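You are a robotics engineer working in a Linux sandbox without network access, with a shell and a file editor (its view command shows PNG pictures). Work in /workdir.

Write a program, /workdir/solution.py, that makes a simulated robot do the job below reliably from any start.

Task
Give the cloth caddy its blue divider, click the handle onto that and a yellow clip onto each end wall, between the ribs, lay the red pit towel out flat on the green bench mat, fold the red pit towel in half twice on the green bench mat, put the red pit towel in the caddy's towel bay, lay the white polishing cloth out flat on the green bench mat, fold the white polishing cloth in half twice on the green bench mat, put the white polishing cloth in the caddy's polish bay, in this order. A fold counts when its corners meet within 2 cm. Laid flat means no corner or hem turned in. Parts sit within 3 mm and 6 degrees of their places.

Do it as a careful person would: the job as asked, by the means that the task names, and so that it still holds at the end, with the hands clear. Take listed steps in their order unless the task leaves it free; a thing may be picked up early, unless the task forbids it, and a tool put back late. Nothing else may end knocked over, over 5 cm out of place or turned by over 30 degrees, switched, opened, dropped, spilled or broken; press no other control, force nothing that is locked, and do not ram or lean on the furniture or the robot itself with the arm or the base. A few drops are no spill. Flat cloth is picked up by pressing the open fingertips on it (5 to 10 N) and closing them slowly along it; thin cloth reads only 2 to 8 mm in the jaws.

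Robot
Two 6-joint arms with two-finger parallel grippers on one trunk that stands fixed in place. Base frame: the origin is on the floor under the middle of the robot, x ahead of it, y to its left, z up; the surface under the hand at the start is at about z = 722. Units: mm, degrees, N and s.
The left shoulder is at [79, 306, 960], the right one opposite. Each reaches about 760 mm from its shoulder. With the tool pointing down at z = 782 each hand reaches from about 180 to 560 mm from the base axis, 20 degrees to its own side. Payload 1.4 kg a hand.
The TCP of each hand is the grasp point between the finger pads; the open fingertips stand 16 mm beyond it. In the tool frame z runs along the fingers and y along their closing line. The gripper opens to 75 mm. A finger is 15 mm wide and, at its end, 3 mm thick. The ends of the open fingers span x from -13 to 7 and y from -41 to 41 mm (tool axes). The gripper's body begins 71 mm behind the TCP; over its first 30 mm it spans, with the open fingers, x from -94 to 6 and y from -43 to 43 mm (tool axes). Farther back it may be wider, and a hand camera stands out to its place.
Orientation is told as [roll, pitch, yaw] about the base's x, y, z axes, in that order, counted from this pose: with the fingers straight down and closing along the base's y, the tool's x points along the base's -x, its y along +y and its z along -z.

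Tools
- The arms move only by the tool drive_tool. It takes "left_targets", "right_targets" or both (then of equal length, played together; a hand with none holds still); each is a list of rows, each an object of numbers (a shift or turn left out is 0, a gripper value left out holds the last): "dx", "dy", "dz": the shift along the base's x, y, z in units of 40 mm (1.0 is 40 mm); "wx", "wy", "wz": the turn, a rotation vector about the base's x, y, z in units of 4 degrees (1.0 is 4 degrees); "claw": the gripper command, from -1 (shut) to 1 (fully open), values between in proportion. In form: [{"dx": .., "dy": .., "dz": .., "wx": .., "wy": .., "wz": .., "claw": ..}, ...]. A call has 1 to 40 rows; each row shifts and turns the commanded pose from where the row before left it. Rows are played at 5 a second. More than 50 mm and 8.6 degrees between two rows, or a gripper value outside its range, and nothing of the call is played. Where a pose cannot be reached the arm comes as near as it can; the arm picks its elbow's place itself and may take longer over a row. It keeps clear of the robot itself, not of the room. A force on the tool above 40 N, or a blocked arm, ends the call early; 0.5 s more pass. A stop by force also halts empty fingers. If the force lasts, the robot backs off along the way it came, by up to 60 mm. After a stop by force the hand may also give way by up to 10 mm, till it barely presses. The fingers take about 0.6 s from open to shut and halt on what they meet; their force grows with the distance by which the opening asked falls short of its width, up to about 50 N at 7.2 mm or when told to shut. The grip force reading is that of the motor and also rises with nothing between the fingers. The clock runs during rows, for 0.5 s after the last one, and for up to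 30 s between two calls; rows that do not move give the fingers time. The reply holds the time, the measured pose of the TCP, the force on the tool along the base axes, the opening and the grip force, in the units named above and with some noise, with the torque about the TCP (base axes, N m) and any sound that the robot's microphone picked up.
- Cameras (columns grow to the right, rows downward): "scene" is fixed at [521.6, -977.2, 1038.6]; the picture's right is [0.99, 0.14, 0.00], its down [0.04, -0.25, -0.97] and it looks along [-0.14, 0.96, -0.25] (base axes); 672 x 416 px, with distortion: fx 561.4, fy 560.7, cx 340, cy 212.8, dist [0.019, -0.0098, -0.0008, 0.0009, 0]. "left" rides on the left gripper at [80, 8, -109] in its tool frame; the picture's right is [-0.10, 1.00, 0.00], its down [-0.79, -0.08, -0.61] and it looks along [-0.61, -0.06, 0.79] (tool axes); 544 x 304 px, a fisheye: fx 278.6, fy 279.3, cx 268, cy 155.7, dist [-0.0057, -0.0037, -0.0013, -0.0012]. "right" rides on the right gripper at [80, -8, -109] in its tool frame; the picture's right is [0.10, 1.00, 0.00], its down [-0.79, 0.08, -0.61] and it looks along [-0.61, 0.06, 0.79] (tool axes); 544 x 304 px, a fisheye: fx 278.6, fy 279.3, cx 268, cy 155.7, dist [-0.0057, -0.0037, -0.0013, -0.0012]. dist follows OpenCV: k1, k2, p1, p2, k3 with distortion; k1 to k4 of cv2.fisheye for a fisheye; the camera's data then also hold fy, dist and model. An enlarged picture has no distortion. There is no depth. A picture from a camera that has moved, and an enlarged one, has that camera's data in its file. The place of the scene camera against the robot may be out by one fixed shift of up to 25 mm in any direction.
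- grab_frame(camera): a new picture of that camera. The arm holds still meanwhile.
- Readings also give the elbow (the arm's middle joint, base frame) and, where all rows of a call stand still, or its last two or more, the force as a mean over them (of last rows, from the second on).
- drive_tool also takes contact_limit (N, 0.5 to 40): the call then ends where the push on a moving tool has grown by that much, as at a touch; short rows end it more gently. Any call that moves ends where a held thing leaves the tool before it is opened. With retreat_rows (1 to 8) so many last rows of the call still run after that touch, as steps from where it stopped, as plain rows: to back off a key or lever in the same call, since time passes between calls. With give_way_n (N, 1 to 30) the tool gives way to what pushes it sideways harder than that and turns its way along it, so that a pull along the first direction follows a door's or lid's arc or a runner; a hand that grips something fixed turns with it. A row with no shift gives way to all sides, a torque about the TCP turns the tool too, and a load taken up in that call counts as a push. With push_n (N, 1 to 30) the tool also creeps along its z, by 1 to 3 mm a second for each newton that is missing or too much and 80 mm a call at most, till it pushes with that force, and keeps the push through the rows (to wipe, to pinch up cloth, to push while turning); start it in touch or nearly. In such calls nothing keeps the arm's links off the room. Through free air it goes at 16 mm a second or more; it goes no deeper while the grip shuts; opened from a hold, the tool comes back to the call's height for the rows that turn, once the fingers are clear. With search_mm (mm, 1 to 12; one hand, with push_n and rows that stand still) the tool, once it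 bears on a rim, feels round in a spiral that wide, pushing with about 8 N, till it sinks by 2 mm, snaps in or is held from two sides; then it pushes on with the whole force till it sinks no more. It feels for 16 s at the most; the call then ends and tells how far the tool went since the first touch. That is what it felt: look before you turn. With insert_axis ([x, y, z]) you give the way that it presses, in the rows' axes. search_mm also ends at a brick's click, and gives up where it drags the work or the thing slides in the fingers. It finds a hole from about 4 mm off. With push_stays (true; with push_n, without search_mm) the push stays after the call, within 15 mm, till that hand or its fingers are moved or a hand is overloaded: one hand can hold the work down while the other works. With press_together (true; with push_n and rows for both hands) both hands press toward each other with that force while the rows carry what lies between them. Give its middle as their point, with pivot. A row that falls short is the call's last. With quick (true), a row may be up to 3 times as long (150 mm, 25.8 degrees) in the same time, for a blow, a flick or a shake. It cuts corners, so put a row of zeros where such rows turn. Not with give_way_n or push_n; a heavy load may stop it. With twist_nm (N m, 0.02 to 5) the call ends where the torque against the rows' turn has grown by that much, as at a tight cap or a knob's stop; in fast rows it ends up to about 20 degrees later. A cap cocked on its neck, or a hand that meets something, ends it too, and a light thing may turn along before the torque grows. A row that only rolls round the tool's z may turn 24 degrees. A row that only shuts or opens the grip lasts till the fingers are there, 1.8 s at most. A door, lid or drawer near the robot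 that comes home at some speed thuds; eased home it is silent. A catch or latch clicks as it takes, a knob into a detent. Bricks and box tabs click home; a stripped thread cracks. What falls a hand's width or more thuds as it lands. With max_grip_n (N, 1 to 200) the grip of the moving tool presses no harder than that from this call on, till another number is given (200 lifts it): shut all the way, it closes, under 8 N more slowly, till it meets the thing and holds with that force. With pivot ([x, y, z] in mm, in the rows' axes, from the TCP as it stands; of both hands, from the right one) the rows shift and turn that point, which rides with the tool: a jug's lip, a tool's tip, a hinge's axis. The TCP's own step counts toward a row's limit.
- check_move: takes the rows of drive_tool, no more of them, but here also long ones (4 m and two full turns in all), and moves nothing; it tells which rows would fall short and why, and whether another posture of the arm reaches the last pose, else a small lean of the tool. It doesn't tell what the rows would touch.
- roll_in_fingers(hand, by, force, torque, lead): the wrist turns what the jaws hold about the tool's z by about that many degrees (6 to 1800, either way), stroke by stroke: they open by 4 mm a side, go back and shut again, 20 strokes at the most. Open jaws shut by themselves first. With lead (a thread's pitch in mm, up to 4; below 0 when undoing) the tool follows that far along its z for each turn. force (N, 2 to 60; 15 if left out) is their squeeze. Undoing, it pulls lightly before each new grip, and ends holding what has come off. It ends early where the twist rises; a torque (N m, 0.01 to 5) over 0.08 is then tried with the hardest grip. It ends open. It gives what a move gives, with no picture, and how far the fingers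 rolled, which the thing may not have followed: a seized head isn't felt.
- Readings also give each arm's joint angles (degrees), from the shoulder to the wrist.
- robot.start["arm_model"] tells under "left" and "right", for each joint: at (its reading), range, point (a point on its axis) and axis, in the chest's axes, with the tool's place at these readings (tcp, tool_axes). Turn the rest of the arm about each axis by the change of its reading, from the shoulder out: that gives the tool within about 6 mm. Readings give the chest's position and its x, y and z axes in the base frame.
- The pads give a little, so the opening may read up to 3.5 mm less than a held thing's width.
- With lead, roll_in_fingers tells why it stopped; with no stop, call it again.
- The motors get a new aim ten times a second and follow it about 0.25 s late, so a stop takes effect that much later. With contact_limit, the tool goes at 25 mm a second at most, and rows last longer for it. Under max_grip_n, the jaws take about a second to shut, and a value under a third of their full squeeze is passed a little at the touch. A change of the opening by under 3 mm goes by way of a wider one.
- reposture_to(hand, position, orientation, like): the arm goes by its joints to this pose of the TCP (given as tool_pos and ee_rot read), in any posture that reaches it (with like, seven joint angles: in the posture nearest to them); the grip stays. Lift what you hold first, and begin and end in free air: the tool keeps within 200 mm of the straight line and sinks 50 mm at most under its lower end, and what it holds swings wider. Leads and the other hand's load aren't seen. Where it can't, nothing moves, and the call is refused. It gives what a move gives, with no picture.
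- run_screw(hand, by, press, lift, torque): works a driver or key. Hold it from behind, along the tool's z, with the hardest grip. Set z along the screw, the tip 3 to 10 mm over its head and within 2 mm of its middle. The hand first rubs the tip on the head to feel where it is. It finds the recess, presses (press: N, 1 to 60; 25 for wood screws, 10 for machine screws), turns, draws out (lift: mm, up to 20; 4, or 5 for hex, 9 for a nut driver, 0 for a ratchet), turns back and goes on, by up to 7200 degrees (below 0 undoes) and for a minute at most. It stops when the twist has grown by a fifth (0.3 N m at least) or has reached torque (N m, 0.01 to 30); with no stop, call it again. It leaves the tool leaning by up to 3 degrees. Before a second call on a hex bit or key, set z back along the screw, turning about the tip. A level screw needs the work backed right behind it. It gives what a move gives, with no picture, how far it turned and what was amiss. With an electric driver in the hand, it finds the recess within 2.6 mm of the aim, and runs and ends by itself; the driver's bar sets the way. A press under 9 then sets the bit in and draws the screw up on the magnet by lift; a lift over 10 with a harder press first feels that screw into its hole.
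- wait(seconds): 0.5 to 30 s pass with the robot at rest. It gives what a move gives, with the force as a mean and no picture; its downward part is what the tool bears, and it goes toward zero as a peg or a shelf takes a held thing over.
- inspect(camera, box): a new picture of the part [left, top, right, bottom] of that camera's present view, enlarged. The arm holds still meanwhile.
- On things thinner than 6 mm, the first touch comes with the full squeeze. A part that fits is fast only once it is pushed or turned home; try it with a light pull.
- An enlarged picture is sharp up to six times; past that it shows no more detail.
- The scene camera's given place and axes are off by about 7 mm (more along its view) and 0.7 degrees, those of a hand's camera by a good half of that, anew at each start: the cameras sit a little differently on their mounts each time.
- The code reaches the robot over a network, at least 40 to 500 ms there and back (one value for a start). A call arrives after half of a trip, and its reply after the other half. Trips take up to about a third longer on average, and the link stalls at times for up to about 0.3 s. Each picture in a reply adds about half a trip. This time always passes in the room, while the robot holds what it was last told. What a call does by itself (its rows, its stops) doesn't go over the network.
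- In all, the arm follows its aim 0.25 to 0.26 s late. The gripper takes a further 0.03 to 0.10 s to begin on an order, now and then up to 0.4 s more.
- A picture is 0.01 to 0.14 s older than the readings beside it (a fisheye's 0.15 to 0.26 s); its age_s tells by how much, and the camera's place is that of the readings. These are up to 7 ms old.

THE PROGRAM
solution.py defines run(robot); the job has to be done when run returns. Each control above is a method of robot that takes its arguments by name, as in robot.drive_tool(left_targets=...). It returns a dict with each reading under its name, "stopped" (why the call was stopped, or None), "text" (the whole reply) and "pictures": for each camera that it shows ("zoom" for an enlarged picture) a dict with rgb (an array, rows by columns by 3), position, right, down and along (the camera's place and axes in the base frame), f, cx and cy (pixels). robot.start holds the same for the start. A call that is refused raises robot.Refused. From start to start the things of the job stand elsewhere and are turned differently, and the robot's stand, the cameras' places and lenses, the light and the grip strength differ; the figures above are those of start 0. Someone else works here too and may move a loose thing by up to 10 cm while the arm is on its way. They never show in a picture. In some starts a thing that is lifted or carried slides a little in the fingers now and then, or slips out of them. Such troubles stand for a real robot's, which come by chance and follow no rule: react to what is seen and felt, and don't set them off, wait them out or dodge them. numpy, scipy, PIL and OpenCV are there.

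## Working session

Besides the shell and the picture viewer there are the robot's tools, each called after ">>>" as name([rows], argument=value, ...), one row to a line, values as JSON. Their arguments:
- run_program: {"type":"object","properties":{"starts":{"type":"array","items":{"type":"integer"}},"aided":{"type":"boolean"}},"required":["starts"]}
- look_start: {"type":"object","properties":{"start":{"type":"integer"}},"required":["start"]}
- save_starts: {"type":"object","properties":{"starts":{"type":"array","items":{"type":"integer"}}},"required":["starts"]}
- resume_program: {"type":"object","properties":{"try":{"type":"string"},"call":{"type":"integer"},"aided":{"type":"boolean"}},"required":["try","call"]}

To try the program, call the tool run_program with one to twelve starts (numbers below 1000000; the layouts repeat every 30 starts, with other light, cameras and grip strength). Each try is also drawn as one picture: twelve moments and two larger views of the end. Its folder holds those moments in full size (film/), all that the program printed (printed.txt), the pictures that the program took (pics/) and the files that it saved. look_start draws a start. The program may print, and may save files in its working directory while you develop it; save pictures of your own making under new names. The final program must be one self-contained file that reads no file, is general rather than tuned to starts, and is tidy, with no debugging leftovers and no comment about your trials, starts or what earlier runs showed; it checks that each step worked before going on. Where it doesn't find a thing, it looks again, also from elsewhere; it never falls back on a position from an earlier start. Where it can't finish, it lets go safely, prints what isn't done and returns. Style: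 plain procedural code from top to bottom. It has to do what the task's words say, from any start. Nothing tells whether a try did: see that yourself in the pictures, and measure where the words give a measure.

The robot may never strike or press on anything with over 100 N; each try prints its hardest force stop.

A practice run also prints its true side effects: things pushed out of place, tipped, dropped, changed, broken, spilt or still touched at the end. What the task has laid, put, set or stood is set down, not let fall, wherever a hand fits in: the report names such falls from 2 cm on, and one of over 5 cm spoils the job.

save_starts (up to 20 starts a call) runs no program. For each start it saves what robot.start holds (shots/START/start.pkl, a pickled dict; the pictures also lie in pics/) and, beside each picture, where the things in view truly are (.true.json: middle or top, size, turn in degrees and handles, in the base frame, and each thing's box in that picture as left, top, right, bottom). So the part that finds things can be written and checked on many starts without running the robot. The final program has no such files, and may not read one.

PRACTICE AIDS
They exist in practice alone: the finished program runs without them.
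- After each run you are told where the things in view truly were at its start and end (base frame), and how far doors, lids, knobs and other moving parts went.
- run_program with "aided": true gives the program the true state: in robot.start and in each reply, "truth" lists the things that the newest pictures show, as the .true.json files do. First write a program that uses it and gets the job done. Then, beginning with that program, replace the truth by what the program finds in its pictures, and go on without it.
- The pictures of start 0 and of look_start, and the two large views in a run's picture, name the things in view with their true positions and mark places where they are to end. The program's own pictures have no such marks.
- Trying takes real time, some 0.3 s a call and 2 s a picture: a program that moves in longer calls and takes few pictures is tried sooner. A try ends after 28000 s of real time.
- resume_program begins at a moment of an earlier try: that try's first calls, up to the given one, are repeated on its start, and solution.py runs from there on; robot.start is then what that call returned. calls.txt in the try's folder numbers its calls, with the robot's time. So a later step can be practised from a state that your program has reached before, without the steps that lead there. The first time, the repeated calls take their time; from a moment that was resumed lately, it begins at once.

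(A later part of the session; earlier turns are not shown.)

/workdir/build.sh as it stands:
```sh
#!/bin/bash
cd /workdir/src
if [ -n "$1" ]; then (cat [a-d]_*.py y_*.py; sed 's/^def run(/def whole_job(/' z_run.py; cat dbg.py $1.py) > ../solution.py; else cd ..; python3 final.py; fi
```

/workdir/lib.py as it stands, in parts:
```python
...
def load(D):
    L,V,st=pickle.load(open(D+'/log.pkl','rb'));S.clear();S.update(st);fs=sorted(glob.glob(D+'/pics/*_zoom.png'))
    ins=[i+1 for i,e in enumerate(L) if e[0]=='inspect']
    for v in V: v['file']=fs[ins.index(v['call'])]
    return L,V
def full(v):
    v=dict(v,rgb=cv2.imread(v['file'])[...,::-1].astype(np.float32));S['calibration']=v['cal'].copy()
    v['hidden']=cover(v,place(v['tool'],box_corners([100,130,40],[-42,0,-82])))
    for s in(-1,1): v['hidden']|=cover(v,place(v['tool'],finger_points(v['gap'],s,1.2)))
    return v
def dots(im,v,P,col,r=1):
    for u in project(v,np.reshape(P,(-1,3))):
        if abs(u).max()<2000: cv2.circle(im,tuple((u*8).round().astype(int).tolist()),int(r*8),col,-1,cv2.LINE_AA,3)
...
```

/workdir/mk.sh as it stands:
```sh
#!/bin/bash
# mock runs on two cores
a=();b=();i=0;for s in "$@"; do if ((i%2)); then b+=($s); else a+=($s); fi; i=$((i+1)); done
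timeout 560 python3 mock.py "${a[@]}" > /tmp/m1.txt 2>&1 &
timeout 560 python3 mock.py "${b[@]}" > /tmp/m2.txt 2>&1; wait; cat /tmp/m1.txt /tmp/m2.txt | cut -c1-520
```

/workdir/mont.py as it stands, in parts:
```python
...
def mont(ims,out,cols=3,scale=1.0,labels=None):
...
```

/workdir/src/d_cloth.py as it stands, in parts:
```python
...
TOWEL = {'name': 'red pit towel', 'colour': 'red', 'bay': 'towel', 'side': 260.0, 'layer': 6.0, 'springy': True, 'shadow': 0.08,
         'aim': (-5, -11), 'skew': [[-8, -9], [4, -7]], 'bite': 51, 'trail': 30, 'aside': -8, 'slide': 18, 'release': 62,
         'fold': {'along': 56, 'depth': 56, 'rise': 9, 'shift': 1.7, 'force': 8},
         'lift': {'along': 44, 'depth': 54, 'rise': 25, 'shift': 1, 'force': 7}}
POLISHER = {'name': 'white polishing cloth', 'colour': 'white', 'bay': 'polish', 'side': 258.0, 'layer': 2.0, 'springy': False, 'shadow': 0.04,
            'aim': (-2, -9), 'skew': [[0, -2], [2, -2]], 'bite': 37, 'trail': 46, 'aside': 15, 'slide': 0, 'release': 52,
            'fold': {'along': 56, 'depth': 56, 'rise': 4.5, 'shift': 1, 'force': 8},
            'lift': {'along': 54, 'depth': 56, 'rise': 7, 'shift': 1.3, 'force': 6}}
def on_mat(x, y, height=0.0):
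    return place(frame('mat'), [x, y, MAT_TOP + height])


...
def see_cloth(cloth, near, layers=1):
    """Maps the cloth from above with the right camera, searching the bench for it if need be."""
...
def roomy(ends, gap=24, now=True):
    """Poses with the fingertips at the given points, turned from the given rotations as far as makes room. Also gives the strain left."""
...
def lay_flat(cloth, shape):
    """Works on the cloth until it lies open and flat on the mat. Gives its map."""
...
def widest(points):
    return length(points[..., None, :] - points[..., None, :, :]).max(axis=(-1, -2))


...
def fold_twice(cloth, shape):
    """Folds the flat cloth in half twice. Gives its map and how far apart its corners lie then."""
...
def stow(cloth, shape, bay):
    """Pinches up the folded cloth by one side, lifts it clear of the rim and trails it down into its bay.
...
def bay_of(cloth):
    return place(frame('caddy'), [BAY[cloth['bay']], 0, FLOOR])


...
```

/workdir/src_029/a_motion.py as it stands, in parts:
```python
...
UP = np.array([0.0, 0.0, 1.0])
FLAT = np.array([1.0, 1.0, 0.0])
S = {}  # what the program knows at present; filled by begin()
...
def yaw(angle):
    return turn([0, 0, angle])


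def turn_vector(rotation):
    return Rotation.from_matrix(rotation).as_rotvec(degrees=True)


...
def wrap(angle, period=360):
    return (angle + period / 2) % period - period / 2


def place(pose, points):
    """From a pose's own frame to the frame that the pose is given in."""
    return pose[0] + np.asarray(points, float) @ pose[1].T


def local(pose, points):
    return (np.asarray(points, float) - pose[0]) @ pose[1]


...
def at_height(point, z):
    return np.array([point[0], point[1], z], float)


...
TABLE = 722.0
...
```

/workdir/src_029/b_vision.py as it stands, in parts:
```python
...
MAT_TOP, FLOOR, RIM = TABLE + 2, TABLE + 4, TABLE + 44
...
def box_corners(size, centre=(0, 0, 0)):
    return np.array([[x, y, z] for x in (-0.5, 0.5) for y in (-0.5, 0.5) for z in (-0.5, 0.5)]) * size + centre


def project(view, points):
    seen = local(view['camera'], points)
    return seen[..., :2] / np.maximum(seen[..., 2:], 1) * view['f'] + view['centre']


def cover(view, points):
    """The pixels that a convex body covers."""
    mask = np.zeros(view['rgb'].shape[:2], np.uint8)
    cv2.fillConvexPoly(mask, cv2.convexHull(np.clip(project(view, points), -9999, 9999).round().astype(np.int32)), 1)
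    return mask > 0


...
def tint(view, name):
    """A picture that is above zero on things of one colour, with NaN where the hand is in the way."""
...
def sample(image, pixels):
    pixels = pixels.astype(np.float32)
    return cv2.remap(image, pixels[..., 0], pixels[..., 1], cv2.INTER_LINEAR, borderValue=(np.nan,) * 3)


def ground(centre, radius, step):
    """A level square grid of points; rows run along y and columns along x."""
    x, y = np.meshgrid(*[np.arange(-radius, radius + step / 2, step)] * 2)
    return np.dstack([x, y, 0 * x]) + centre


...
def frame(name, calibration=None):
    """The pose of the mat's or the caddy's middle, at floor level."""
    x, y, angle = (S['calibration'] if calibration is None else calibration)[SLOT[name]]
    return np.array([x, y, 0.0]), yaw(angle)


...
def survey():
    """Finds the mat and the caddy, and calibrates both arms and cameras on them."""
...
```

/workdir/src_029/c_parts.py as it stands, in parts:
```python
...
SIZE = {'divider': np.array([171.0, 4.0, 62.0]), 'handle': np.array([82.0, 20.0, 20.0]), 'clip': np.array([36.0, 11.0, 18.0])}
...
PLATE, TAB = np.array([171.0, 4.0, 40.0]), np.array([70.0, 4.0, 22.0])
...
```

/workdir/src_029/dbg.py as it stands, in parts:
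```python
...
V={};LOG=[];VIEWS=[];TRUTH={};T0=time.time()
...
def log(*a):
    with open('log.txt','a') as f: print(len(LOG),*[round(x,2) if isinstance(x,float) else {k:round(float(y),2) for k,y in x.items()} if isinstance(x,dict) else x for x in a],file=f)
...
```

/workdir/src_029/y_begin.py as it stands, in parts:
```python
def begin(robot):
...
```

View /workdir/v/a.png

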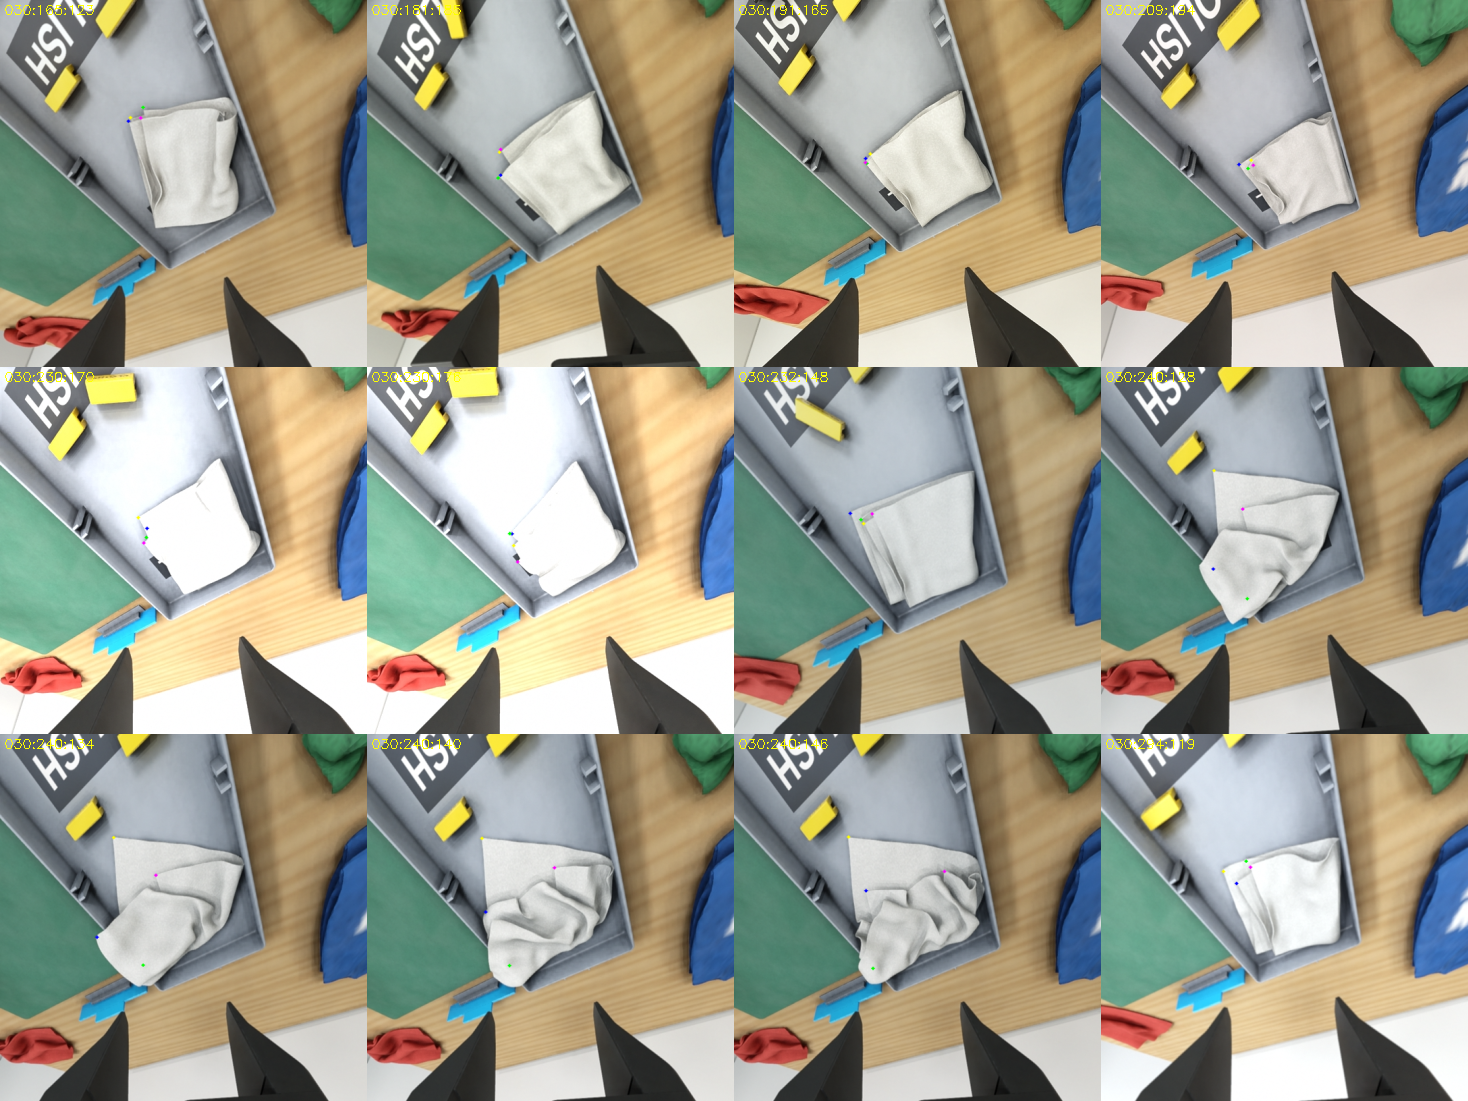

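```bash
cd /workdir; for d in runs/030_start* runs/028_start*; do grep -B2 -E "^[0-9]+ stow [0-9.]+ (left|right) \[ ?-?0.[01] +1" $d/log.txt | cut -c1-120 | sed "s/^/${d#runs/} /"; done | grep -v lifted; sed -n '/^11[5-9] /p' runs/030_start240/log.txt | cut -c1-200; grep -h " bay " runs/030_start*/log.txt runs/028_start*/log.txt| tr '\n' ';'; cat u12.py; grep -n "def note_bay" -A8 src/dbg.py; grep -n "def tint" -A24 src/b_vision.py; grep -n "^def touches" -A36 src/d_cloth.py; ls runs/030_start230 | tail -20
```

```text
030_start151 122 shut right open 15.9 tilt 6 dir 87 off [ 6.5 -1.2  7.0] Fz 9.5 0.1
030_start151 123 stow 10.73 right [0.0 1.0 0.0] 92.12
030_start161 115 shut right open 11.9 tilt 6 dir 87 off [11.4  1.1  6.4] Fz 10.3 16.4
030_start161 116 stow 14.81 right [0.0 1.0 0.0] 100.35
030_start165 111 shut left open 5.7 tilt 52 dir 87 off [11.5  2.4  2.5] Fz 12.7 22.0
030_start165 112 stow 6.2 left [0.0 1.0 0.0] 105.9
030_start181 173 shut right open 12.9 tilt 6 dir 92 off [ 6.0 -1.8  7.0] Fz 9.4 7.2
030_start181 174 stow 9.94 right [0.0 1.0 0.0] 100.62
030_start191 153 shut right open 6.5 tilt 6 dir 92 off [ 9.0 -3.4  7.0] Fz 8.7 34.8
030_start191 154 stow 14.73 right [0.0 1.0 0.0] 96.81
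030_start209 187 shut right open 3.2 tilt 6 dir 93 off [10.5  1.2  6.9] Fz 8.8 53.6
030_start209 188 stow 21.6 right [0.0 1.0 0.0] 94.58
030_start230 158 shut right open 14.7 tilt 6 dir 86 off [9.0 0.5 6.1] Fz 9.3 9.3
030_start230 159 stow 14.87 right [0.0 1.0 0.0] 92.27
030_start232 136 shut left open 3.4 tilt 31 dir 90 off [13.2  4.4  3.8] Fz 16.2 53.6
030_start232 137 stow 4.0 left [0.0 1.0 0.0] 101.06
030_start240 116 shut left open 7.8 tilt 36 dir 94 off [9.4 5.3 6.0] Fz 16.0 25.9
030_start240 117 stow 11.12 left [-0.0  1.0  0.0] 98.77
030_start294 107 shut left open 14.5 tilt 36 dir 90 off [10.4 -0.1  3.5] Fz 15.8 7.9
030_start294 108 stow 12.16 left [-0.0  1.0  0.0] 104.46
028_start240 314 shut left open 4.1 tilt 31 dir 86 off [11.5  0.5  3.3] Fz 18.0 44.4
028_start240 315 stow 3.0 left [-0.0  1.0  0.0] 102.19
028_start246 452 shut right open 15.8 tilt 6 dir 88 off [11.3 -1.5  5.3] Fz 10.1 1.4
028_start246 453 stow 7.63 right [0.0 1.0 0.0] 97.72
028_start247 463 shut left open 9.9 tilt 36 dir 91 off [16.3  4.1  2.7] Fz 15.4 25.5
028_start247 464 stow 3.6 left [0.0 1.0 0.0] 106.37
028_start257 262 shut left open 11.0 tilt 31 dir 89 off [13.4  3.0  1.2] Fz 16.9 7.5
028_start257 263 stow 3.0 left [0.0 1.0 0.0] 94.56
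028_start272 404 shut left open 6.4 tilt 31 dir 91 off [14.7  6.1  2.2] Fz 17.7 23.2
028_start272 405 stow 3.0 left [0.0 1.0 0.0] 105.31
028_start294 576 shut left open 13.0 tilt 36 dir 87 off [17.9  4.0  2.8] Fz 15.7 10.3
028_start294 577 stow 3.97 left [-0.0  1.0  0.0] 107.02
116 shut left open 7.8 tilt 36 dir 94 off [9.4 5.3 6.0] Fz 16.0 25.9
117 lifted [7.4] [[-83, -125, 9], [-93, -110, 3], [-94, -114, 1], [-89, -106, 12]]
117 stow 11.12 left [-0.0  1.0  0.0] 98.77
119 laid [([115, 313, 11], 7.2)] own [[123, 149, 4], [166, 119, 0], [9, 244, 3], [51, 252, 5]]
119 STACK pathC gap 201 (126,-156)(96,-113)(-8,-42) z [3 0 4 5] 0.32
134 bay 0.5253505 0;127 bay 0.5683466 0;123 bay 0.4798907 0;185 bay 0.5370484 0;165 bay 0.47695348 0;194 bay 0.53765607 0;170 bay 0.5347612 11;176 bay 0.0 0;148 bay 0.60311306 0;128 bay 0.63043064 35;134 bay 0.623561 36;140 bay 0.61083144 27;146 bay 0.6593557 22;119 bay 0.5625006 0;219 bay 0.66577625 0;320 bay 0.5127563 0;286 bay 0.5223337 0;379 bay 0.68308544 0;312 bay 0.6728725 0;458 bay 0.49345106 0;469 bay 0.5493887 0;545 bay 0.645204 0;268 bay 0.5343383 0;345 bay 0.65178025 3;332 bay 0.5463289 0;420 bay 0.65419286 0;259 bay 0.6379166 0;410 bay 0.5375015 0;247 bay 0.64749813 0;365 bay 0.5941073 0;303 bay 0.6615366 2;582 bay 0.48717913 0;import sys,glob,re
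col=sys.argv[1]
for b in sys.argv[2:]:
  for f in sorted(glob.glob(f'runs/{b}_start*/log.txt')):
    c=None;H=[]
    for l in open(f):
        if '===== fold ' in l: c=l.split()[3];H=[];aim=l[l.index('('):].strip()
        if c!=col: continue
        if 'HEMS' in l: H.append([round(float(x)) for x in re.findall(r'-?\d+\.\d',l)])
        if '===== fold2' in l: par=' '.join(l.split()[4:])
        if 'STACK fold' in l and H: print(f[5:8],f.split('start')[1][:3],aim,'n',len(H),'first',H[0][4:],'last',H[-1][4:],'est',H[-1][:4],l.split('gap')[1].split(' z')[0])
106:def note_bay(view,shows,rim): view['bay']=(np.packbits(shows>0),rim,own(S['cloth']))
107-def note_fold(cloth):
108-    V['T']=list(np.argsort(own(cloth)[:,0])[:2]);log('===== fold',cloth['colour'],S['reply']['time_s'],cloth['aim'])
109-def note_hems(cloth,top,bot,shape):
110-    u=unit((top[1]-top[0])*FLAT);B=np.c_[np.cross(u,UP),u];o=own(cloth);est=(bot-top)@B
111-    T=sorted(V['T'],key=lambda i:o[i]@u);Bo=sorted(set(range(4))-set(T),key=lambda i:o[i]@u);V['order']=[Bo[1],T[1],T[0],Bo[0]]
112-    if MOCK: V['mockn']=V.get('mockn',0)+1;top[:]=bot-np.outer([[25,12],[-15,5],[0,0]][(V['mockn']-1)%3],B[:,0])
113-    log('HEMS est',*est,'true',*((o[Bo]-o[T])@B))
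114-def note_stack(cloth,what,shape=None,points=None,gap=0,stroke=None):
85:def tint(view, name):
86-    """A picture that is above zero on things of one colour, with NaN where the hand is in the way."""
87-    red, green, blue = view['rgb'].transpose(2, 0, 1)
88-    light = (red + green + blue) / 3 + 10
89-    around = cv2.blur(light, (61, 61))
90-    mat = (green > 1.2 * red + 8) & (green > blue)
91-    value = {'green': lambda: np.minimum(green - red - 0.15 * light, green - blue) / around,
92-             'not green': lambda: np.minimum(0.2 - (green - red) / light, 0.2),
93-             'not mat': lambda: 0.55 - np.minimum(share_of_mat(green, mat), share_of_mat(green - red, mat)),
94-             'grey': lambda: 1.5 * (0.12 * light - green + blue) / around,
95-             'plain grey': lambda: np.minimum(0.12 - (green - blue) / light, 0.5 - (blue - red) / light),
96-             'dark': lambda: 0.6 - 0.8 * light / around,
97-             'black': lambda: np.log(60 / light),
98-             'wood': lambda: np.minimum(red - green, green - blue - 0.18 * light) / around,
99-             'yellow': lambda: np.minimum(np.minimum(green - 0.4 * red - 0.6 * blue - 0.27 * light, 2 * red - 1.7 * green) / light, 0.2),
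100-             'blue': lambda: np.minimum(np.minimum(green - red - 0.4 * light, 2 * blue - 1.9 * green) / light, 0.25),
101-             'red': lambda: (red - 1.5 * green + 0.5 * blue - 0.3 * light) / around,
102-             'white': lambda: np.min([paler((green - red) / light, green > blue), paler((red - blue) / light, green > 0.7 * red), light / 70 - 1], 0)}[name]()
103-    value[view['hidden']] = np.nan
104-    return value
105-
106-
107-def sample(image, pixels):
108-    pixels = pixels.astype(np.float32)
109-    return cv2.remap(image, pixels[..., 0], pixels[..., 1], cv2.INTER_LINEAR, borderValue=(np.nan,) * 3)
268:def touches(hand, inner, outer):
269-    """The ways to set the open fingertips down on two points, each with its cost."""
270-    gap, found = length(outer - inner) - 3, []
271-    shape, boxes = upper_hand(hand, gap), obstacles()
272-    for side in (1, -1):
273-        across = side * unit(outer - inner)
274-        down = unit(across * across[2] - UP)
275-        for tilt in (0, 12, 22, 30, 36, 40, 44, 48, 52, -12, -24):
276-            rotation = turn(-tilt * across) @ np.column_stack([np.cross(across, down), across, down])
277-            pose = (inner + outer) / 2 - rotation @ TIP, rotation
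278-            if reserve(hand, pose) > -6:
279-                cost, balls = strain(hand, pose, shape, boxes)
280-                if cost < 90:
281-                    found.append({'hand': hand, 'inner': inner, 'outer': outer, 'side': side, 'pose': pose, 'gap': gap,
282-                                  'cost': cost / 20 + max(tilt, -2 * tilt) / 30, 'balls': balls + (inner - outer) * [0.6, 0.6, 0]})
283-    return found
284-
285-
286-def best_pair(lefts, rights):
287-    """The cheapest pinch for each hand such that the arms stay apart, and their cost."""
288-    if not lefts or not rights:
289-        return np.inf, None
290-    lefts, rights = (sorted(found, key=lambda pinch: pinch['cost'])[:70] for found in (lefts, rights))
291-    balls, costs = np.array([pinch['balls'] for pinch in rights]), np.array([pinch['cost'] for pinch in rights])
292-    gaps = np.array([arms_apart(pinch['balls'], balls).min(axis=(1, 2)) for pinch in lefts])
293-    costs = np.where(gaps > 12, (np.maximum(0, 45 - gaps) / 14) ** 2 + costs + [[pinch['cost']] for pinch in lefts], np.inf)
294-    left, right = np.unravel_index(costs.argmin(), costs.shape)
295-    return costs.min(), [lefts[left], rights[right]] if costs.min() < np.inf else None
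296-
297-
298-def roomy(ends, gap=24, now=True):
299-    """Poses with the fingertips at the given points, turned from the given rotations as far as makes room. Also gives the strain left."""
300-    poses = {hand: leaning(hand, *ends[hand]) for hand in ends}
301-    shapes, boxes = {hand: upper_hand(hand, max(gap, S['claw'][hand])) for hand in ends}, obstacles()
302-    states = {hand: strain(hand, poses[hand], shapes[hand], boxes) if hand in ends else (0, balls_at(hand, goal(hand) if now else parking(hand))) for hand in SIDE}
303-    cost = states['left'][0] + states['right'][0] + crowding(states['left'][1], states['right'][1])
304-    for _ in range(30):
calls.txt
film
film.png
log.pkl
log.txt
pics
printed.txt
solution.py
```

```bash
cd /workdir; sed -n '112,128p' runs/030_start240/calls.txt | cut -c1-200; ls runs/030_start240/film; python3 - <<'E'
import pickle
L=pickle.load(open('runs/030_start240/log.pkl','rb'))
print(type(L), (list(L.keys()) if isinstance(L,dict) else len(L)))
E
cat u11.py; sed -n 1,50p src/dbg.py | cut -c1-220
```

```text
112 290.8 s drive_tool
113 291.0 s inspect
114 291.5 s inspect
115 297.1 s drive_tool
116 301.5 s drive_tool
117 303.1 s drive_tool
118 307.9 s drive_tool
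119 314.1 s drive_tool
120 317.5 s drive_tool
121 323.5 s drive_tool
122 324.8 s drive_tool
123 328.2 s drive_tool
124 334.4 s drive_tool
125 335.5 s drive_tool
126 340.1 s drive_tool
127 342.7 s drive_tool
128 342.9 s inspect
00_0s.png
01_18s.png
02_38s.png
03_67s.png
04_86s.png
05_116s.png
06_145s.png
07_178s.png
08_226s.png
09_282s.png
10_334s.png
11_380s.png
<class 'tuple'> 3
from lib import *
ims=[];names=[]
for b in sys.argv[2:]:
  for d in sorted(glob.glob(f'runs/{b}_start*')):
    L,Vs=load(d)
    for v in Vs:
        if 'bay' in v:
            im=cv2.imread(v['file'])
            for p,col in zip(v['bay'][2],[(255,0,0),(0,255,0),(0,255,255),(255,0,255)]): dots(im,v,p,col,2)
            ims.append(im);names.append(d[5:8]+':'+d[-3:]+':%d'%v['call'])
n=int(sys.argv[1]);mont(ims[-12:],'v/a.png',n,min(.8,2.7/n),names[-12:])
import pickle, time, os, threading, traceback, sys
cv2.setNumThreads(1)
np.set_printoptions(suppress=True,linewidth=200,precision=1,floatmode='fixed')
V={};LOG=[];VIEWS=[];TRUTH={};T0=time.time()
START=int(os.getcwd().split('start')[-1].split('_')[0])
def log(*a):
    with open('log.txt','a') as f: print(len(LOG),*[round(x,2) if isinstance(x,float) else {k:round(float(y),2) for k,y in x.items()} if isinstance(x,dict) else x for x in a],file=f)
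class Spy:
    def __init__(s,robot): s.r=robot;s.start=robot.start;s.Refused=robot.Refused;s.note(robot.start)
    def note(s,r):
        for n in {t['name'] for t in r.get('truth',[])}: TRUTH[n]=[t for t in r['truth'] if t['name']==n]
    def __getattr__(s,name):
        def f(**k):
            t=time.time();r=getattr(s.r,name)(**k);s.note(r)
            d={a:b for a,b in r.items() if a!='pictures'}
            who='>'.join(x.name for x in traceback.extract_stack()[:-1] if x.name in globals() and x.name not in('run','main','play','look'))
            LOG.append((name,k,d,dict(S['command']),who,time.time()-t,{h:goal(h) for h in SIDE},S['calibration'].copy()))
            if 'left_tool_pos' in r:
                x=[l for l in r['text'].split('\n') if l and not l.startswith(('left_','right_','chest','time','left joints','right joints','stops so'))]
                if x and not all('mean' in l for l in x): log('TEXT',who,x)
            return r
        return f
def note(*a): log(*a)
NAMES={'clip':'yellow label clip','handle':'carrying handle','divider':'blue divider'}
def true_part(name,near):
    c=TRUTH['cloth caddy'][0];C=(np.array(c['centre'])*FLAT,yaw(c['yaw']+90))
    t=min(TRUTH[NAMES[name]],key=lambda t:length(local(C,t['centre'])-near))
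    return local(C,t['centre']),t['yaw']-c['yaw']-90,t.get('tilt')
def note_part(views,name,pose,share):
    for v in views: v.setdefault('parts',[]).append((name,pose))
    q=compose(invert(frame('caddy')),pose);x=[q[0]]
    if NAMES[name] in TRUTH: p,a,t=true_part(name,q[0]);x=['err',q[0]-p,wrap(bearing(q[1][:,0])-a,180),'tilt',t,np.degrees(np.arccos(min(1,q[1][2,2])))]
    log('fit',name,share,*x)
def note_truth(what,name,seat,felt):
    x=[]
    if NAMES[name] in TRUTH: p,a,t=true_part(name,seat[0]);x=['true',p-seat[0],wrap(a-90,180),t]
    log(what,name,'felt',felt,*x)
def note_carries(cs):
    for c in cs: log('carry',c['hand'],c['name'],'cost',c['cost'],'w',c['width'],'tilt',np.degrees(np.arcsin(-c['grip'][1][2,0])),place(c['grip'],TIP),c['target'][0])
_look=look
def look(hand,box=AHEAD):
    v=_look(hand,box);v['call']=len(LOG);v['who']=LOG[-1][4];v['gap']=opening(hand);v['tools']={h:tool(h) for h in SIDE}
    flush();VIEWS.append(v);return v
def flush():
    for i,v in enumerate(VIEWS):
        if 'rgb' in v and i<len(VIEWS)-2: VIEWS[i]={a:b for a,b in v.items() if a not in('rgb','hidden')}
    if VIEWS: VIEWS[-1].setdefault('cal',S['calibration'].copy())
def dump():
    flush();pickle.dump((LOG,[{a:b for a,b in v.items() if a not in('rgb','hidden')} for v in VIEWS],{k:v for k,v in S.items() if k not in('robot','reply')}),open('log.pkl','wb'))
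def run(robot):
```

View /workdir/runs/030_start240/film.png

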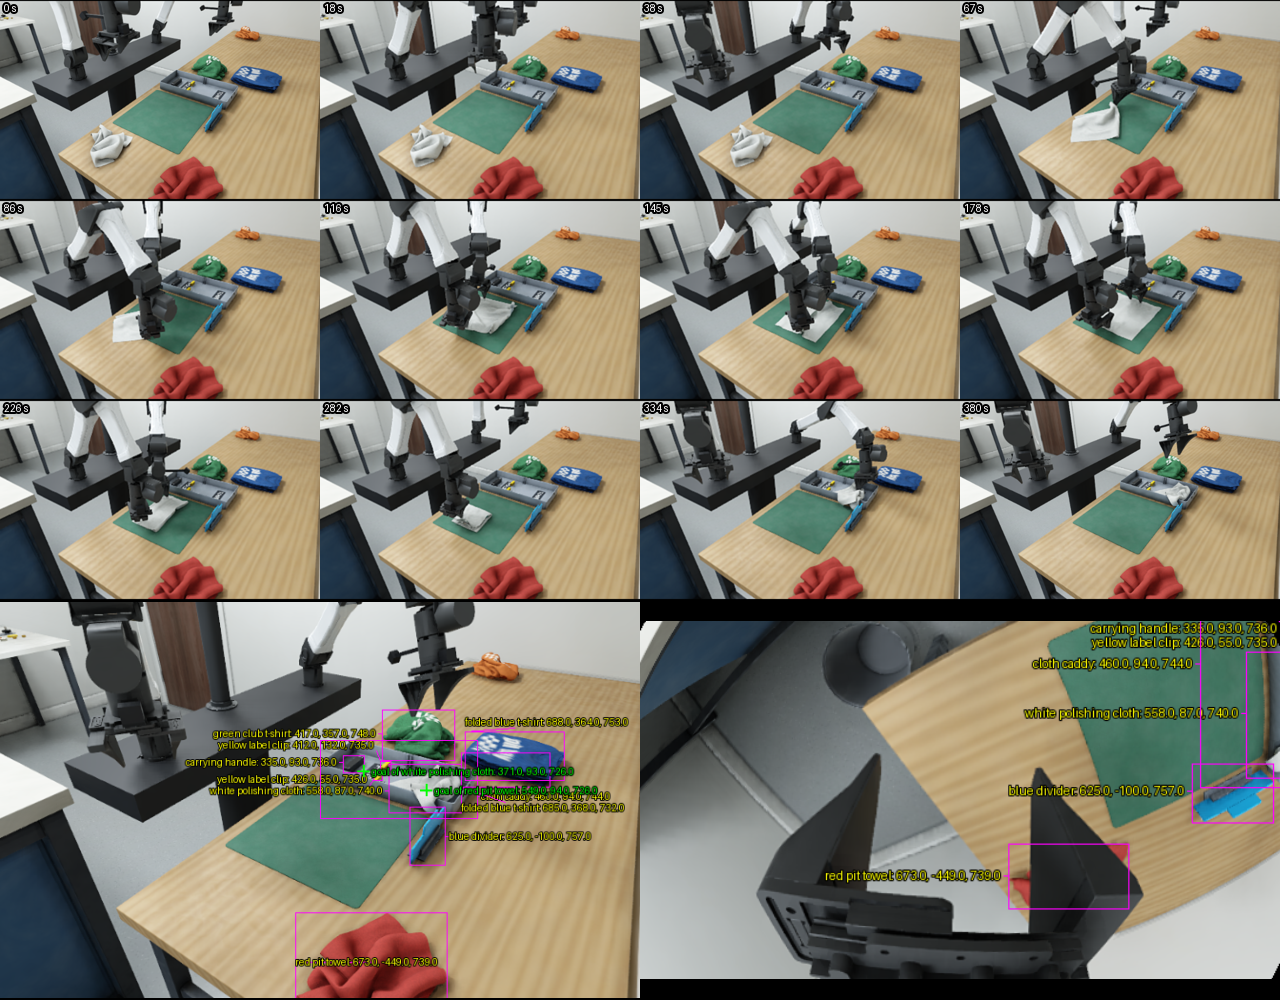

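```bash
cd /workdir; cat > src/e21.py <<'E'


LIMIT=1330
_cheapest=cheapest
class Done(Exception): pass
def cheapest(cloth,ps):
    if ps and 'onward' in ps[0]:
        best={}
        for p in ps:
            k=p['hand'],tuple(np.round(p['onward'][:2]).astype(int).tolist())
            if k not in best or p['cost']<best[k]['cost']: best[k]=p
        for k,p in sorted(best.items(),key=lambda a:a[1]['cost'])[:5]:
            q,c=roomy({p['hand']:p['end']},50,False)
            log('OPT',k,float(p['cost']),'pinch',float(p['cost']),'side',p['side'],'strain',float(c),'turn',turn_vector(q[p['hand']][1]@p['end'][1].T))
        raise Done()
    return _cheapest(cloth,ps)
def main(robot):
    begin(robot);survey();V.update(draw=lambda *a:0)
    S['holder']=((on_mat(190,75,30),np.eye(3)),np.array([30.,180,64]))
    S['squeeze']=22
    S['fitted']=[((np.array([0,0,746.]),yaw(90)),PLATE),((np.array([0,0,777.]),yaw(90)),TAB),((np.array([0,0,788.]),yaw(90)),SIZE['handle'])]+[((np.array([x,0,761.]),yaw(90)),SIZE['clip']) for x in(-177.5,177.5)]
    cloth=S['cloth']=POLISHER;shape=see_cloth(cloth,on_mat(70,-250));shape=lay_flat(cloth,shape);shape,gap=fold_twice(cloth,shape)
    try: stow(cloth,shape,bay_of(cloth))
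    except Done: pass
E
./build.sh e21; time ./mk.sh 240 151 161 232 294 265 209 >/dev/null; for s in 240 151 161 232 294 265 209; do echo $s; grep OPT /tmp/mock_start$s/log.txt; done
cat > u21.py <<'E'
from lib import *
ims=[];names=[]
for d in sorted(glob.glob('runs/030_start*')+glob.glob('runs/028_start*')+glob.glob('runs/029_start*')):
    L,Vs=load(d)
    for v in Vs:
        if 'bay' in v and d[-3:]=='230':
            im=cv2.imread(v['file']);m=np.unpackbits(v['bay'][0])[:im.shape[0]*im.shape[1]].reshape(im.shape[:2])
            im[m>0]=im[m>0]*[1,.6,1];dots(im,v,v['bay'][1],(0,0,255),1);ims.append(im);names.append(str(v['call']))
mont(ims,'v/a.png',2,1,names)
E
python3 u21.py; cat lib.py | head -30
```

```text
240
91 OPT ('left', (0, 1)) 5.33 pinch 5.33 side 1 strain 0.0 turn [-0.0 -4.0 -0.0]
91 OPT ('right', (0, 1)) 8.24 pinch 8.24 side 1 strain 0.9 turn [20.2 -8.8 -0.6]
91 OPT ('left', (0, -1)) 25.2 pinch 25.2 side -1 strain 0.0 turn [0.0 0.0 0.0]
91 OPT ('right', (0, -1)) 28.38 pinch 28.38 side 1 strain 2.51 turn [-15.8  -3.1 -22.4]
91 OPT ('left', (1, 0)) 34.33 pinch 34.33 side 1 strain 0.0 turn [ -0.0 -16.0  -0.0]
151
85 OPT ('right', (0, -1)) 24.71 pinch 24.71 side 1 strain 0.0 turn [-19.8  -3.5 -19.6]
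85 OPT ('right', (-1, 0)) 36.73 pinch 36.73 side 1 strain 0.0 turn [ 0.0 28.0 -0.0]
85 OPT ('right', (0, 1)) 100.36 pinch 100.36 side 1 strain 96.36 turn [12.0  0.0  0.0]
85 OPT ('right', (1, 0)) 721.74 pinch 721.74 side 1 strain 673.91 turn [-0.9 -4.0 34.2]
161
86 OPT ('right', (0, -1)) 27.74 pinch 27.74 side 1 strain 0.48 turn [-15.7  -3.5 -24.6]
86 OPT ('right', (0, 1)) 56.15 pinch 56.15 side 1 strain 51.33 turn [14.3 -1.9 -0.2]
86 OPT ('right', (-1, 0)) 94.82 pinch 94.82 side 1 strain 63.15 turn [-0.0 20.0  0.0]
86 OPT ('right', (1, 0)) 508.45 pinch 508.45 side 1 strain 465.51 turn [ 2.8 11.8 26.2]
232
86 OPT ('left', (0, 1)) 5.33 pinch 5.33 side 1 strain 0.0 turn [-0.0 -4.0 -0.0]
86 OPT ('right', (0, 1)) 18.63 pinch 18.63 side 1 strain 12.45 turn [17.1 -7.1  0.3]
86 OPT ('right', (0, -1)) 22.72 pinch 22.72 side 1 strain 0.0 turn [-19.9  -2.9 -16.2]
86 OPT ('left', (0, -1)) 23.32 pinch 23.32 side -1 strain 0.0 turn [0.0 0.0 0.0]
86 OPT ('left', (1, 0)) 34.33 pinch 34.33 side 1 strain 0.0 turn [ -0.0 -16.0  -0.0]
294
89 OPT ('left', (0, 1)) 5.73 pinch 5.73 side 1 strain 0.0 turn [-0.0 -4.0 -0.0]
89 OPT ('right', (0, 1)) 9.07 pinch 9.07 side 1 strain 0.0 turn [ 22.4 -15.4  -0.5]
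89 OPT ('left', (0, -1)) 25.07 pinch 25.07 side -1 strain 0.0 turn [0.0 0.0 0.0]
89 OPT ('left', (1, 0)) 34.73 pinch 34.73 side 1 strain 0.0 turn [ -0.0 -16.0  -0.0]
89 OPT ('right', (0, -1)) 38.01 pinch 38.01 side 1 strain 0.68 turn [ -4.0  -0.6 -40.9]
265
89 OPT ('right', (-1, 0)) 36.89 pinch 36.89 side 1 strain 3.89 turn [-0.0 24.0  0.0]
89 OPT ('right', (0, -1)) 37.06 pinch 37.06 side 1 strain 0.0 turn [ -4.0  -0.9 -40.5]
89 OPT ('right', (0, 1)) 100.36 pinch 100.36 side 1 strain 96.36 turn [12.0  0.0  0.0]
89 OPT ('right', (1, 0)) 349.25 pinch 349.25 side 1 strain 309.72 turn [ 3.4 19.8 19.4]
209
97 OPT ('right', (0, 1)) 9.09 pinch 9.09 side 1 strain 1.89 turn [ 19.0 -10.2  -0.7]
97 OPT ('right', (0, -1)) 36.65 pinch 36.65 side 1 strain 0.23 turn [ -4.0  -0.8 -39.6]
97 OPT ('right', (-1, 0)) 288.66 pinch 288.66 side 1 strain 256.45 turn [ 8.0 12.0  0.0]
97 OPT ('right', (1, 0)) 774.53 pinch 774.53 side 1 strain 732.23 turn [ 4.9 -7.5 25.6]
import glob,pickle,os,sys,json
from mont import mont
exec(''.join(open(f).read() for f in sorted(glob.glob('/workdir/src/[a-d]_*.py'))))
np.set_printoptions(suppress=True,linewidth=200,precision=1,floatmode='fixed')
def load(D):
    L,V,st=pickle.load(open(D+'/log.pkl','rb'));S.clear();S.update(st);fs=sorted(glob.glob(D+'/pics/*_zoom.png'))
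    ins=[i+1 for i,e in enumerate(L) if e[0]=='inspect']
    for v in V: v['file']=fs[ins.index(v['call'])]
    return L,V
def full(v):
    v=dict(v,rgb=cv2.imread(v['file'])[...,::-1].astype(np.float32));S['calibration']=v['cal'].copy()
    v['hidden']=cover(v,place(v['tool'],box_corners([100,130,40],[-42,0,-82])))
    for s in(-1,1): v['hidden']|=cover(v,place(v['tool'],finger_points(v['gap'],s,1.2)))
    return v
def dots(im,v,P,col,r=1):
    for u in project(v,np.reshape(P,(-1,3))):
        if abs(u).max()<2000: cv2.circle(im,tuple((u*8).round().astype(int).tolist()),int(r*8),col,-1,cv2.LINE_AA,3)
def overlay(v):
    v=full(v);im=cv2.imread(v['file'])
    for n,c,e in LANDMARKS: e=placed_edges(frame(n),e);dots(im,v,e[in_sight(v,c,e),0],(0,0,255),.7)
    cv2.drawContours(im,cv2.findContours(np.uint8(v['hidden']),0,1)[0],-1,(255,0,255))
    for n,p in v.get('parts',[]): dots(im,v,placed_edges(p,part_edges(n))[:,0],(255,0,0) if n!='divider' else (0,255,255),.7)
    return im
note=note_part=note_shape=note_carries=lambda *a:None
real	0m42.864s
user	1m10.265s
sys	0m1.565s
```

View /workdir/v/a.png

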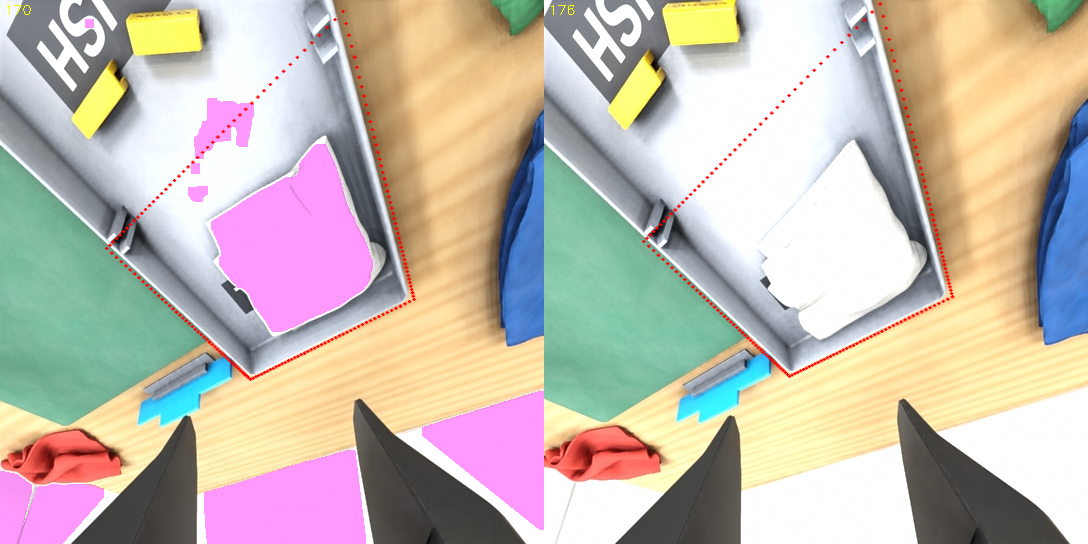

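```bash
cd /workdir; cat > u22.py <<'E'
from lib import *
ims=[];names=[];R=[]
for d in sorted(sum([glob.glob(f'runs/{b}_start*') for b in('025','026','027','028','029','030')],[])):
    try: L,Vs=load(d)
    except Exception as e: continue
    last=-99
    for v in Vs:
        if 'bay' in v:
            first=v['call']-last>12;last=v['call']
            o=v['bay'][2];gap=widest(o*FLAT);view=full(v);rim=v['bay'][1];bay=at_height(rim.mean(0),FLOOR)
            axes=yaw(wrap(cv2.minAreaRect(np.float32(rim[:,:2]))[2],90));x=local(frame('caddy'),bay)[0]
            g=ground(np.zeros(3),60,4)
            red=np.nanmean(sample(np.float32(tint(view,'red')>0),project(view,bay+g)))>.2
            cloth=TOWEL if red else POLISHER
            shows=tint(view,cloth['colour'])>0
            if not red:
                rgb = cv2.blur(view['rgb'], (5, 5))
                looks = np.dstack([(rgb[..., 0] - rgb[..., 2]) / (rgb.mean(2) + 10), rgb.mean(2)])
                caddy = looks[shows & cover(view, place(frame('caddy'), box_corners([170, 178, 44], [-x, 0, TABLE + 22])))]
                shows &= (looks > np.median(caddy, 0) * [1, 1.1] + [0.05, 0]).all(2)|(rgb.min(2)>248)
            shows = cv2.morphologyEx(np.float32(shows), cv2.MORPH_OPEN, np.ones((9, 9)))
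            grid=ground(np.zeros(3),120,2)@axes.T
            m=np.uint8(sample(shows,project(view,bay+3*cloth['layer']*UP+grid))>.5)
            cs=cv2.findContours(m,0,1)[0]
            if not cs: print(d,'none');continue
            c=max(cs,key=cv2.contourArea);r=cv2.minAreaRect(c);a,b=sorted(np.array(r[1])*2);A=cv2.contourArea(c)*4;H=cv2.contourArea(cv2.convexHull(c))*4
            R.append((cloth['colour'],round(gap),d[5:8],d[-3:],v['call'],int(first),round(a),round(b),round(A/a/b,2),round(H/a/b,2),round(A/cloth['side']**2,3),round(H/cloth['side']**2,3)))
for r in sorted(R):
    if r[5]: print(*r)
E
python3 u22.py; grep -n "^def approach" -A34 src/d_cloth.py
```

```text
red 12 025 205 614 1 163 173 0.79 0.83 0.331 0.344
red 15 025 150 287 1 133 135 0.92 0.97 0.246 0.257
red 16 028 246 312 1 136 146 0.88 0.92 0.26 0.271
red 16 028 282 247 1 135 137 0.92 0.97 0.252 0.265
red 17 029 175 127 1 146 148 0.86 0.89 0.274 0.286
red 19 026 156 238 1 138 143 0.89 0.94 0.26 0.276
red 20 028 240 219 1 140 144 0.9 0.97 0.269 0.287
red 22 028 294 303 1 138 153 0.92 0.95 0.285 0.298
red 23 028 257 345 1 142 148 0.91 0.95 0.281 0.295
red 24 028 247 545 1 135 137 0.92 0.96 0.249 0.262
red 24 028 272 259 1 132 139 0.91 0.95 0.246 0.259
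red 25 028 241 379 1 141 142 0.9 0.94 0.265 0.276
red 26 025 198 344 1 135 136 0.91 0.95 0.246 0.256
red 26 027 205 186 1 136 144 0.85 0.89 0.247 0.259
red 27 029 179 93 1 137 157 0.82 0.89 0.26 0.281
red 28 025 269 426 1 88 150 0.69 0.85 0.135 0.165
red 29 029 205 124 1 142 156 0.84 0.89 0.275 0.291
red 31 028 265 420 1 134 142 0.89 0.93 0.253 0.264
red 35 029 164 137 1 144 149 0.82 0.88 0.259 0.277
red 43 027 183 205 1 141 150 0.87 0.92 0.274 0.29
red 74 026 175 588 1 146 167 0.73 0.8 0.263 0.29
red 78 026 164 313 1 137 162 0.81 0.85 0.265 0.28
white 13 028 294 582 1 121 124 0.85 0.92 0.193 0.209
white 14 028 265 332 1 131 137 0.79 0.91 0.211 0.245
white 15 030 191 165 1 123 129 0.78 0.95 0.184 0.225
white 18 028 241 286 1 129 130 0.81 0.89 0.203 0.224
white 18 030 165 123 1 118 136 0.78 0.92 0.187 0.222
white 19 028 247 469 1 127 130 0.88 0.93 0.218 0.23
white 19 030 161 127 1 135 141 0.88 0.94 0.251 0.269
white 19 030 209 194 1 121 141 0.87 0.92 0.222 0.236
white 21 030 151 134 1 122 134 0.86 0.96 0.211 0.235
white 22 029 162 161 1 131 133 0.81 0.9 0.212 0.235
white 23 025 209 448 1 125 132 0.83 0.9 0.207 0.223
white 23 028 282 365 1 123 135 0.93 0.97 0.233 0.241
white 25 028 240 320 1 124 126 0.87 0.91 0.205 0.214
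white 25 028 272 410 1 125 134 0.85 0.92 0.214 0.231
white 26 027 157 207 1 122 137 0.7 0.78 0.175 0.195
white 26 030 232 148 1 134 140 0.83 0.93 0.235 0.262
white 31 030 230 170 1 116 136 0.88 0.93 0.208 0.22
white 32 030 181 185 1 128 138 0.78 0.88 0.208 0.232
white 33 030 294 119 1 135 138 0.78 0.91 0.218 0.255
white 34 026 151 470 1 122 136 0.81 0.87 0.202 0.216
white 34 029 151 181 1 114 141 0.79 0.92 0.191 0.223
white 44 027 165 182 1 93 155 0.75 0.9 0.163 0.196
white 44 028 257 268 1 131 140 0.76 0.83 0.211 0.229
white 47 026 153 488 1 135 144 0.81 0.88 0.235 0.258
white 60 028 246 458 1 118 139 0.76 0.87 0.189 0.215
white 65 025 198 551 1 137 144 0.81 0.86 0.24 0.256
white 65 029 165 156 1 114 144 0.85 0.89 0.208 0.22
white 66 026 164 415 1 166 180 0.66 0.73 0.296 0.327
white 88 025 150 519 1 94 114 0.51 0.79 0.082 0.127
white 140 026 156 333 1 168 178 0.71 0.77 0.318 0.347
white 174 030 240 128 1 148 224 0.66 0.74 0.329 0.367
343:def approach(pinches):
344-    """Brings the open hands over their pinches, and a hand that has none out of the way. Tells whether they got there."""
345-    poses = {pinch['hand']: pinch['pose'] for pinch in pinches}
346-    apart = {hand: pivoted(raised(pose, 105), arm_base(hand), 7 * SIDE[hand] * (len(poses) - 1) * UP) for hand, pose in poses.items()}
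347-    ends = {hand: (place(pose, TIP), pose[1]) for hand, pose in apart.items()}
348-    above = roomy(ends)[0] if len(ends) == 2 else {hand: leaning(hand, *end) for hand, end in ends.items()}
349-    for pinch in pinches:
350-        travel(pinch['hand'], above[pinch['hand']], pinch['gap'])
351-    for hand in SIDE.keys() - poses.keys():
352-        park(hand)
353-    stagger()
354-    for height, step in ((66, 30), (26, 22), (12, 8)):
355-        carry_cloth({hand: (place(pose, TIP) + height * UP, pose[1]) for hand, pose in poses.items()}, step)
356-    plan_together({hand: raised(pose, 10) for hand, pose in poses.items()})
357-    return play()
358-
359-
360-def press_on(pinches, exact):
361-    """Queues setting the fingertips down on the cloth, from just over their places."""
362-    for pinch in pinches:
363-        hand, pose = pinch['hand'], pinch['pose']
364-        if exact:
365-            hover(hand, pose, 9)
366-            line_up(hand, pose, tolerance=1.1)
367-        else:
368-            plan(hand, shifted(pose, 0.6 * (place(pose, TIP) - tips(hand)).clip(-6, 6) * FLAT), rows=2)
369-    for pinch in pinches:
370-        hand, level = pinch['hand'], place(pinch['pose'], TIP)[2]
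371-        if exact:
372-            dip(hand, tips(hand)[2] - level, 2)
373-        plan(hand, raised(goal(hand), 0.6 * (MAT_TOP - level)), rows=2, push=-pinch.get('force', 6) * UP)
374-
375-
376-def pinch_up(pinches, exact=False):
377-    """Presses the open fingertips on the cloth, closes them along it and lifts a little. Tells whether every hand has cloth."""
```

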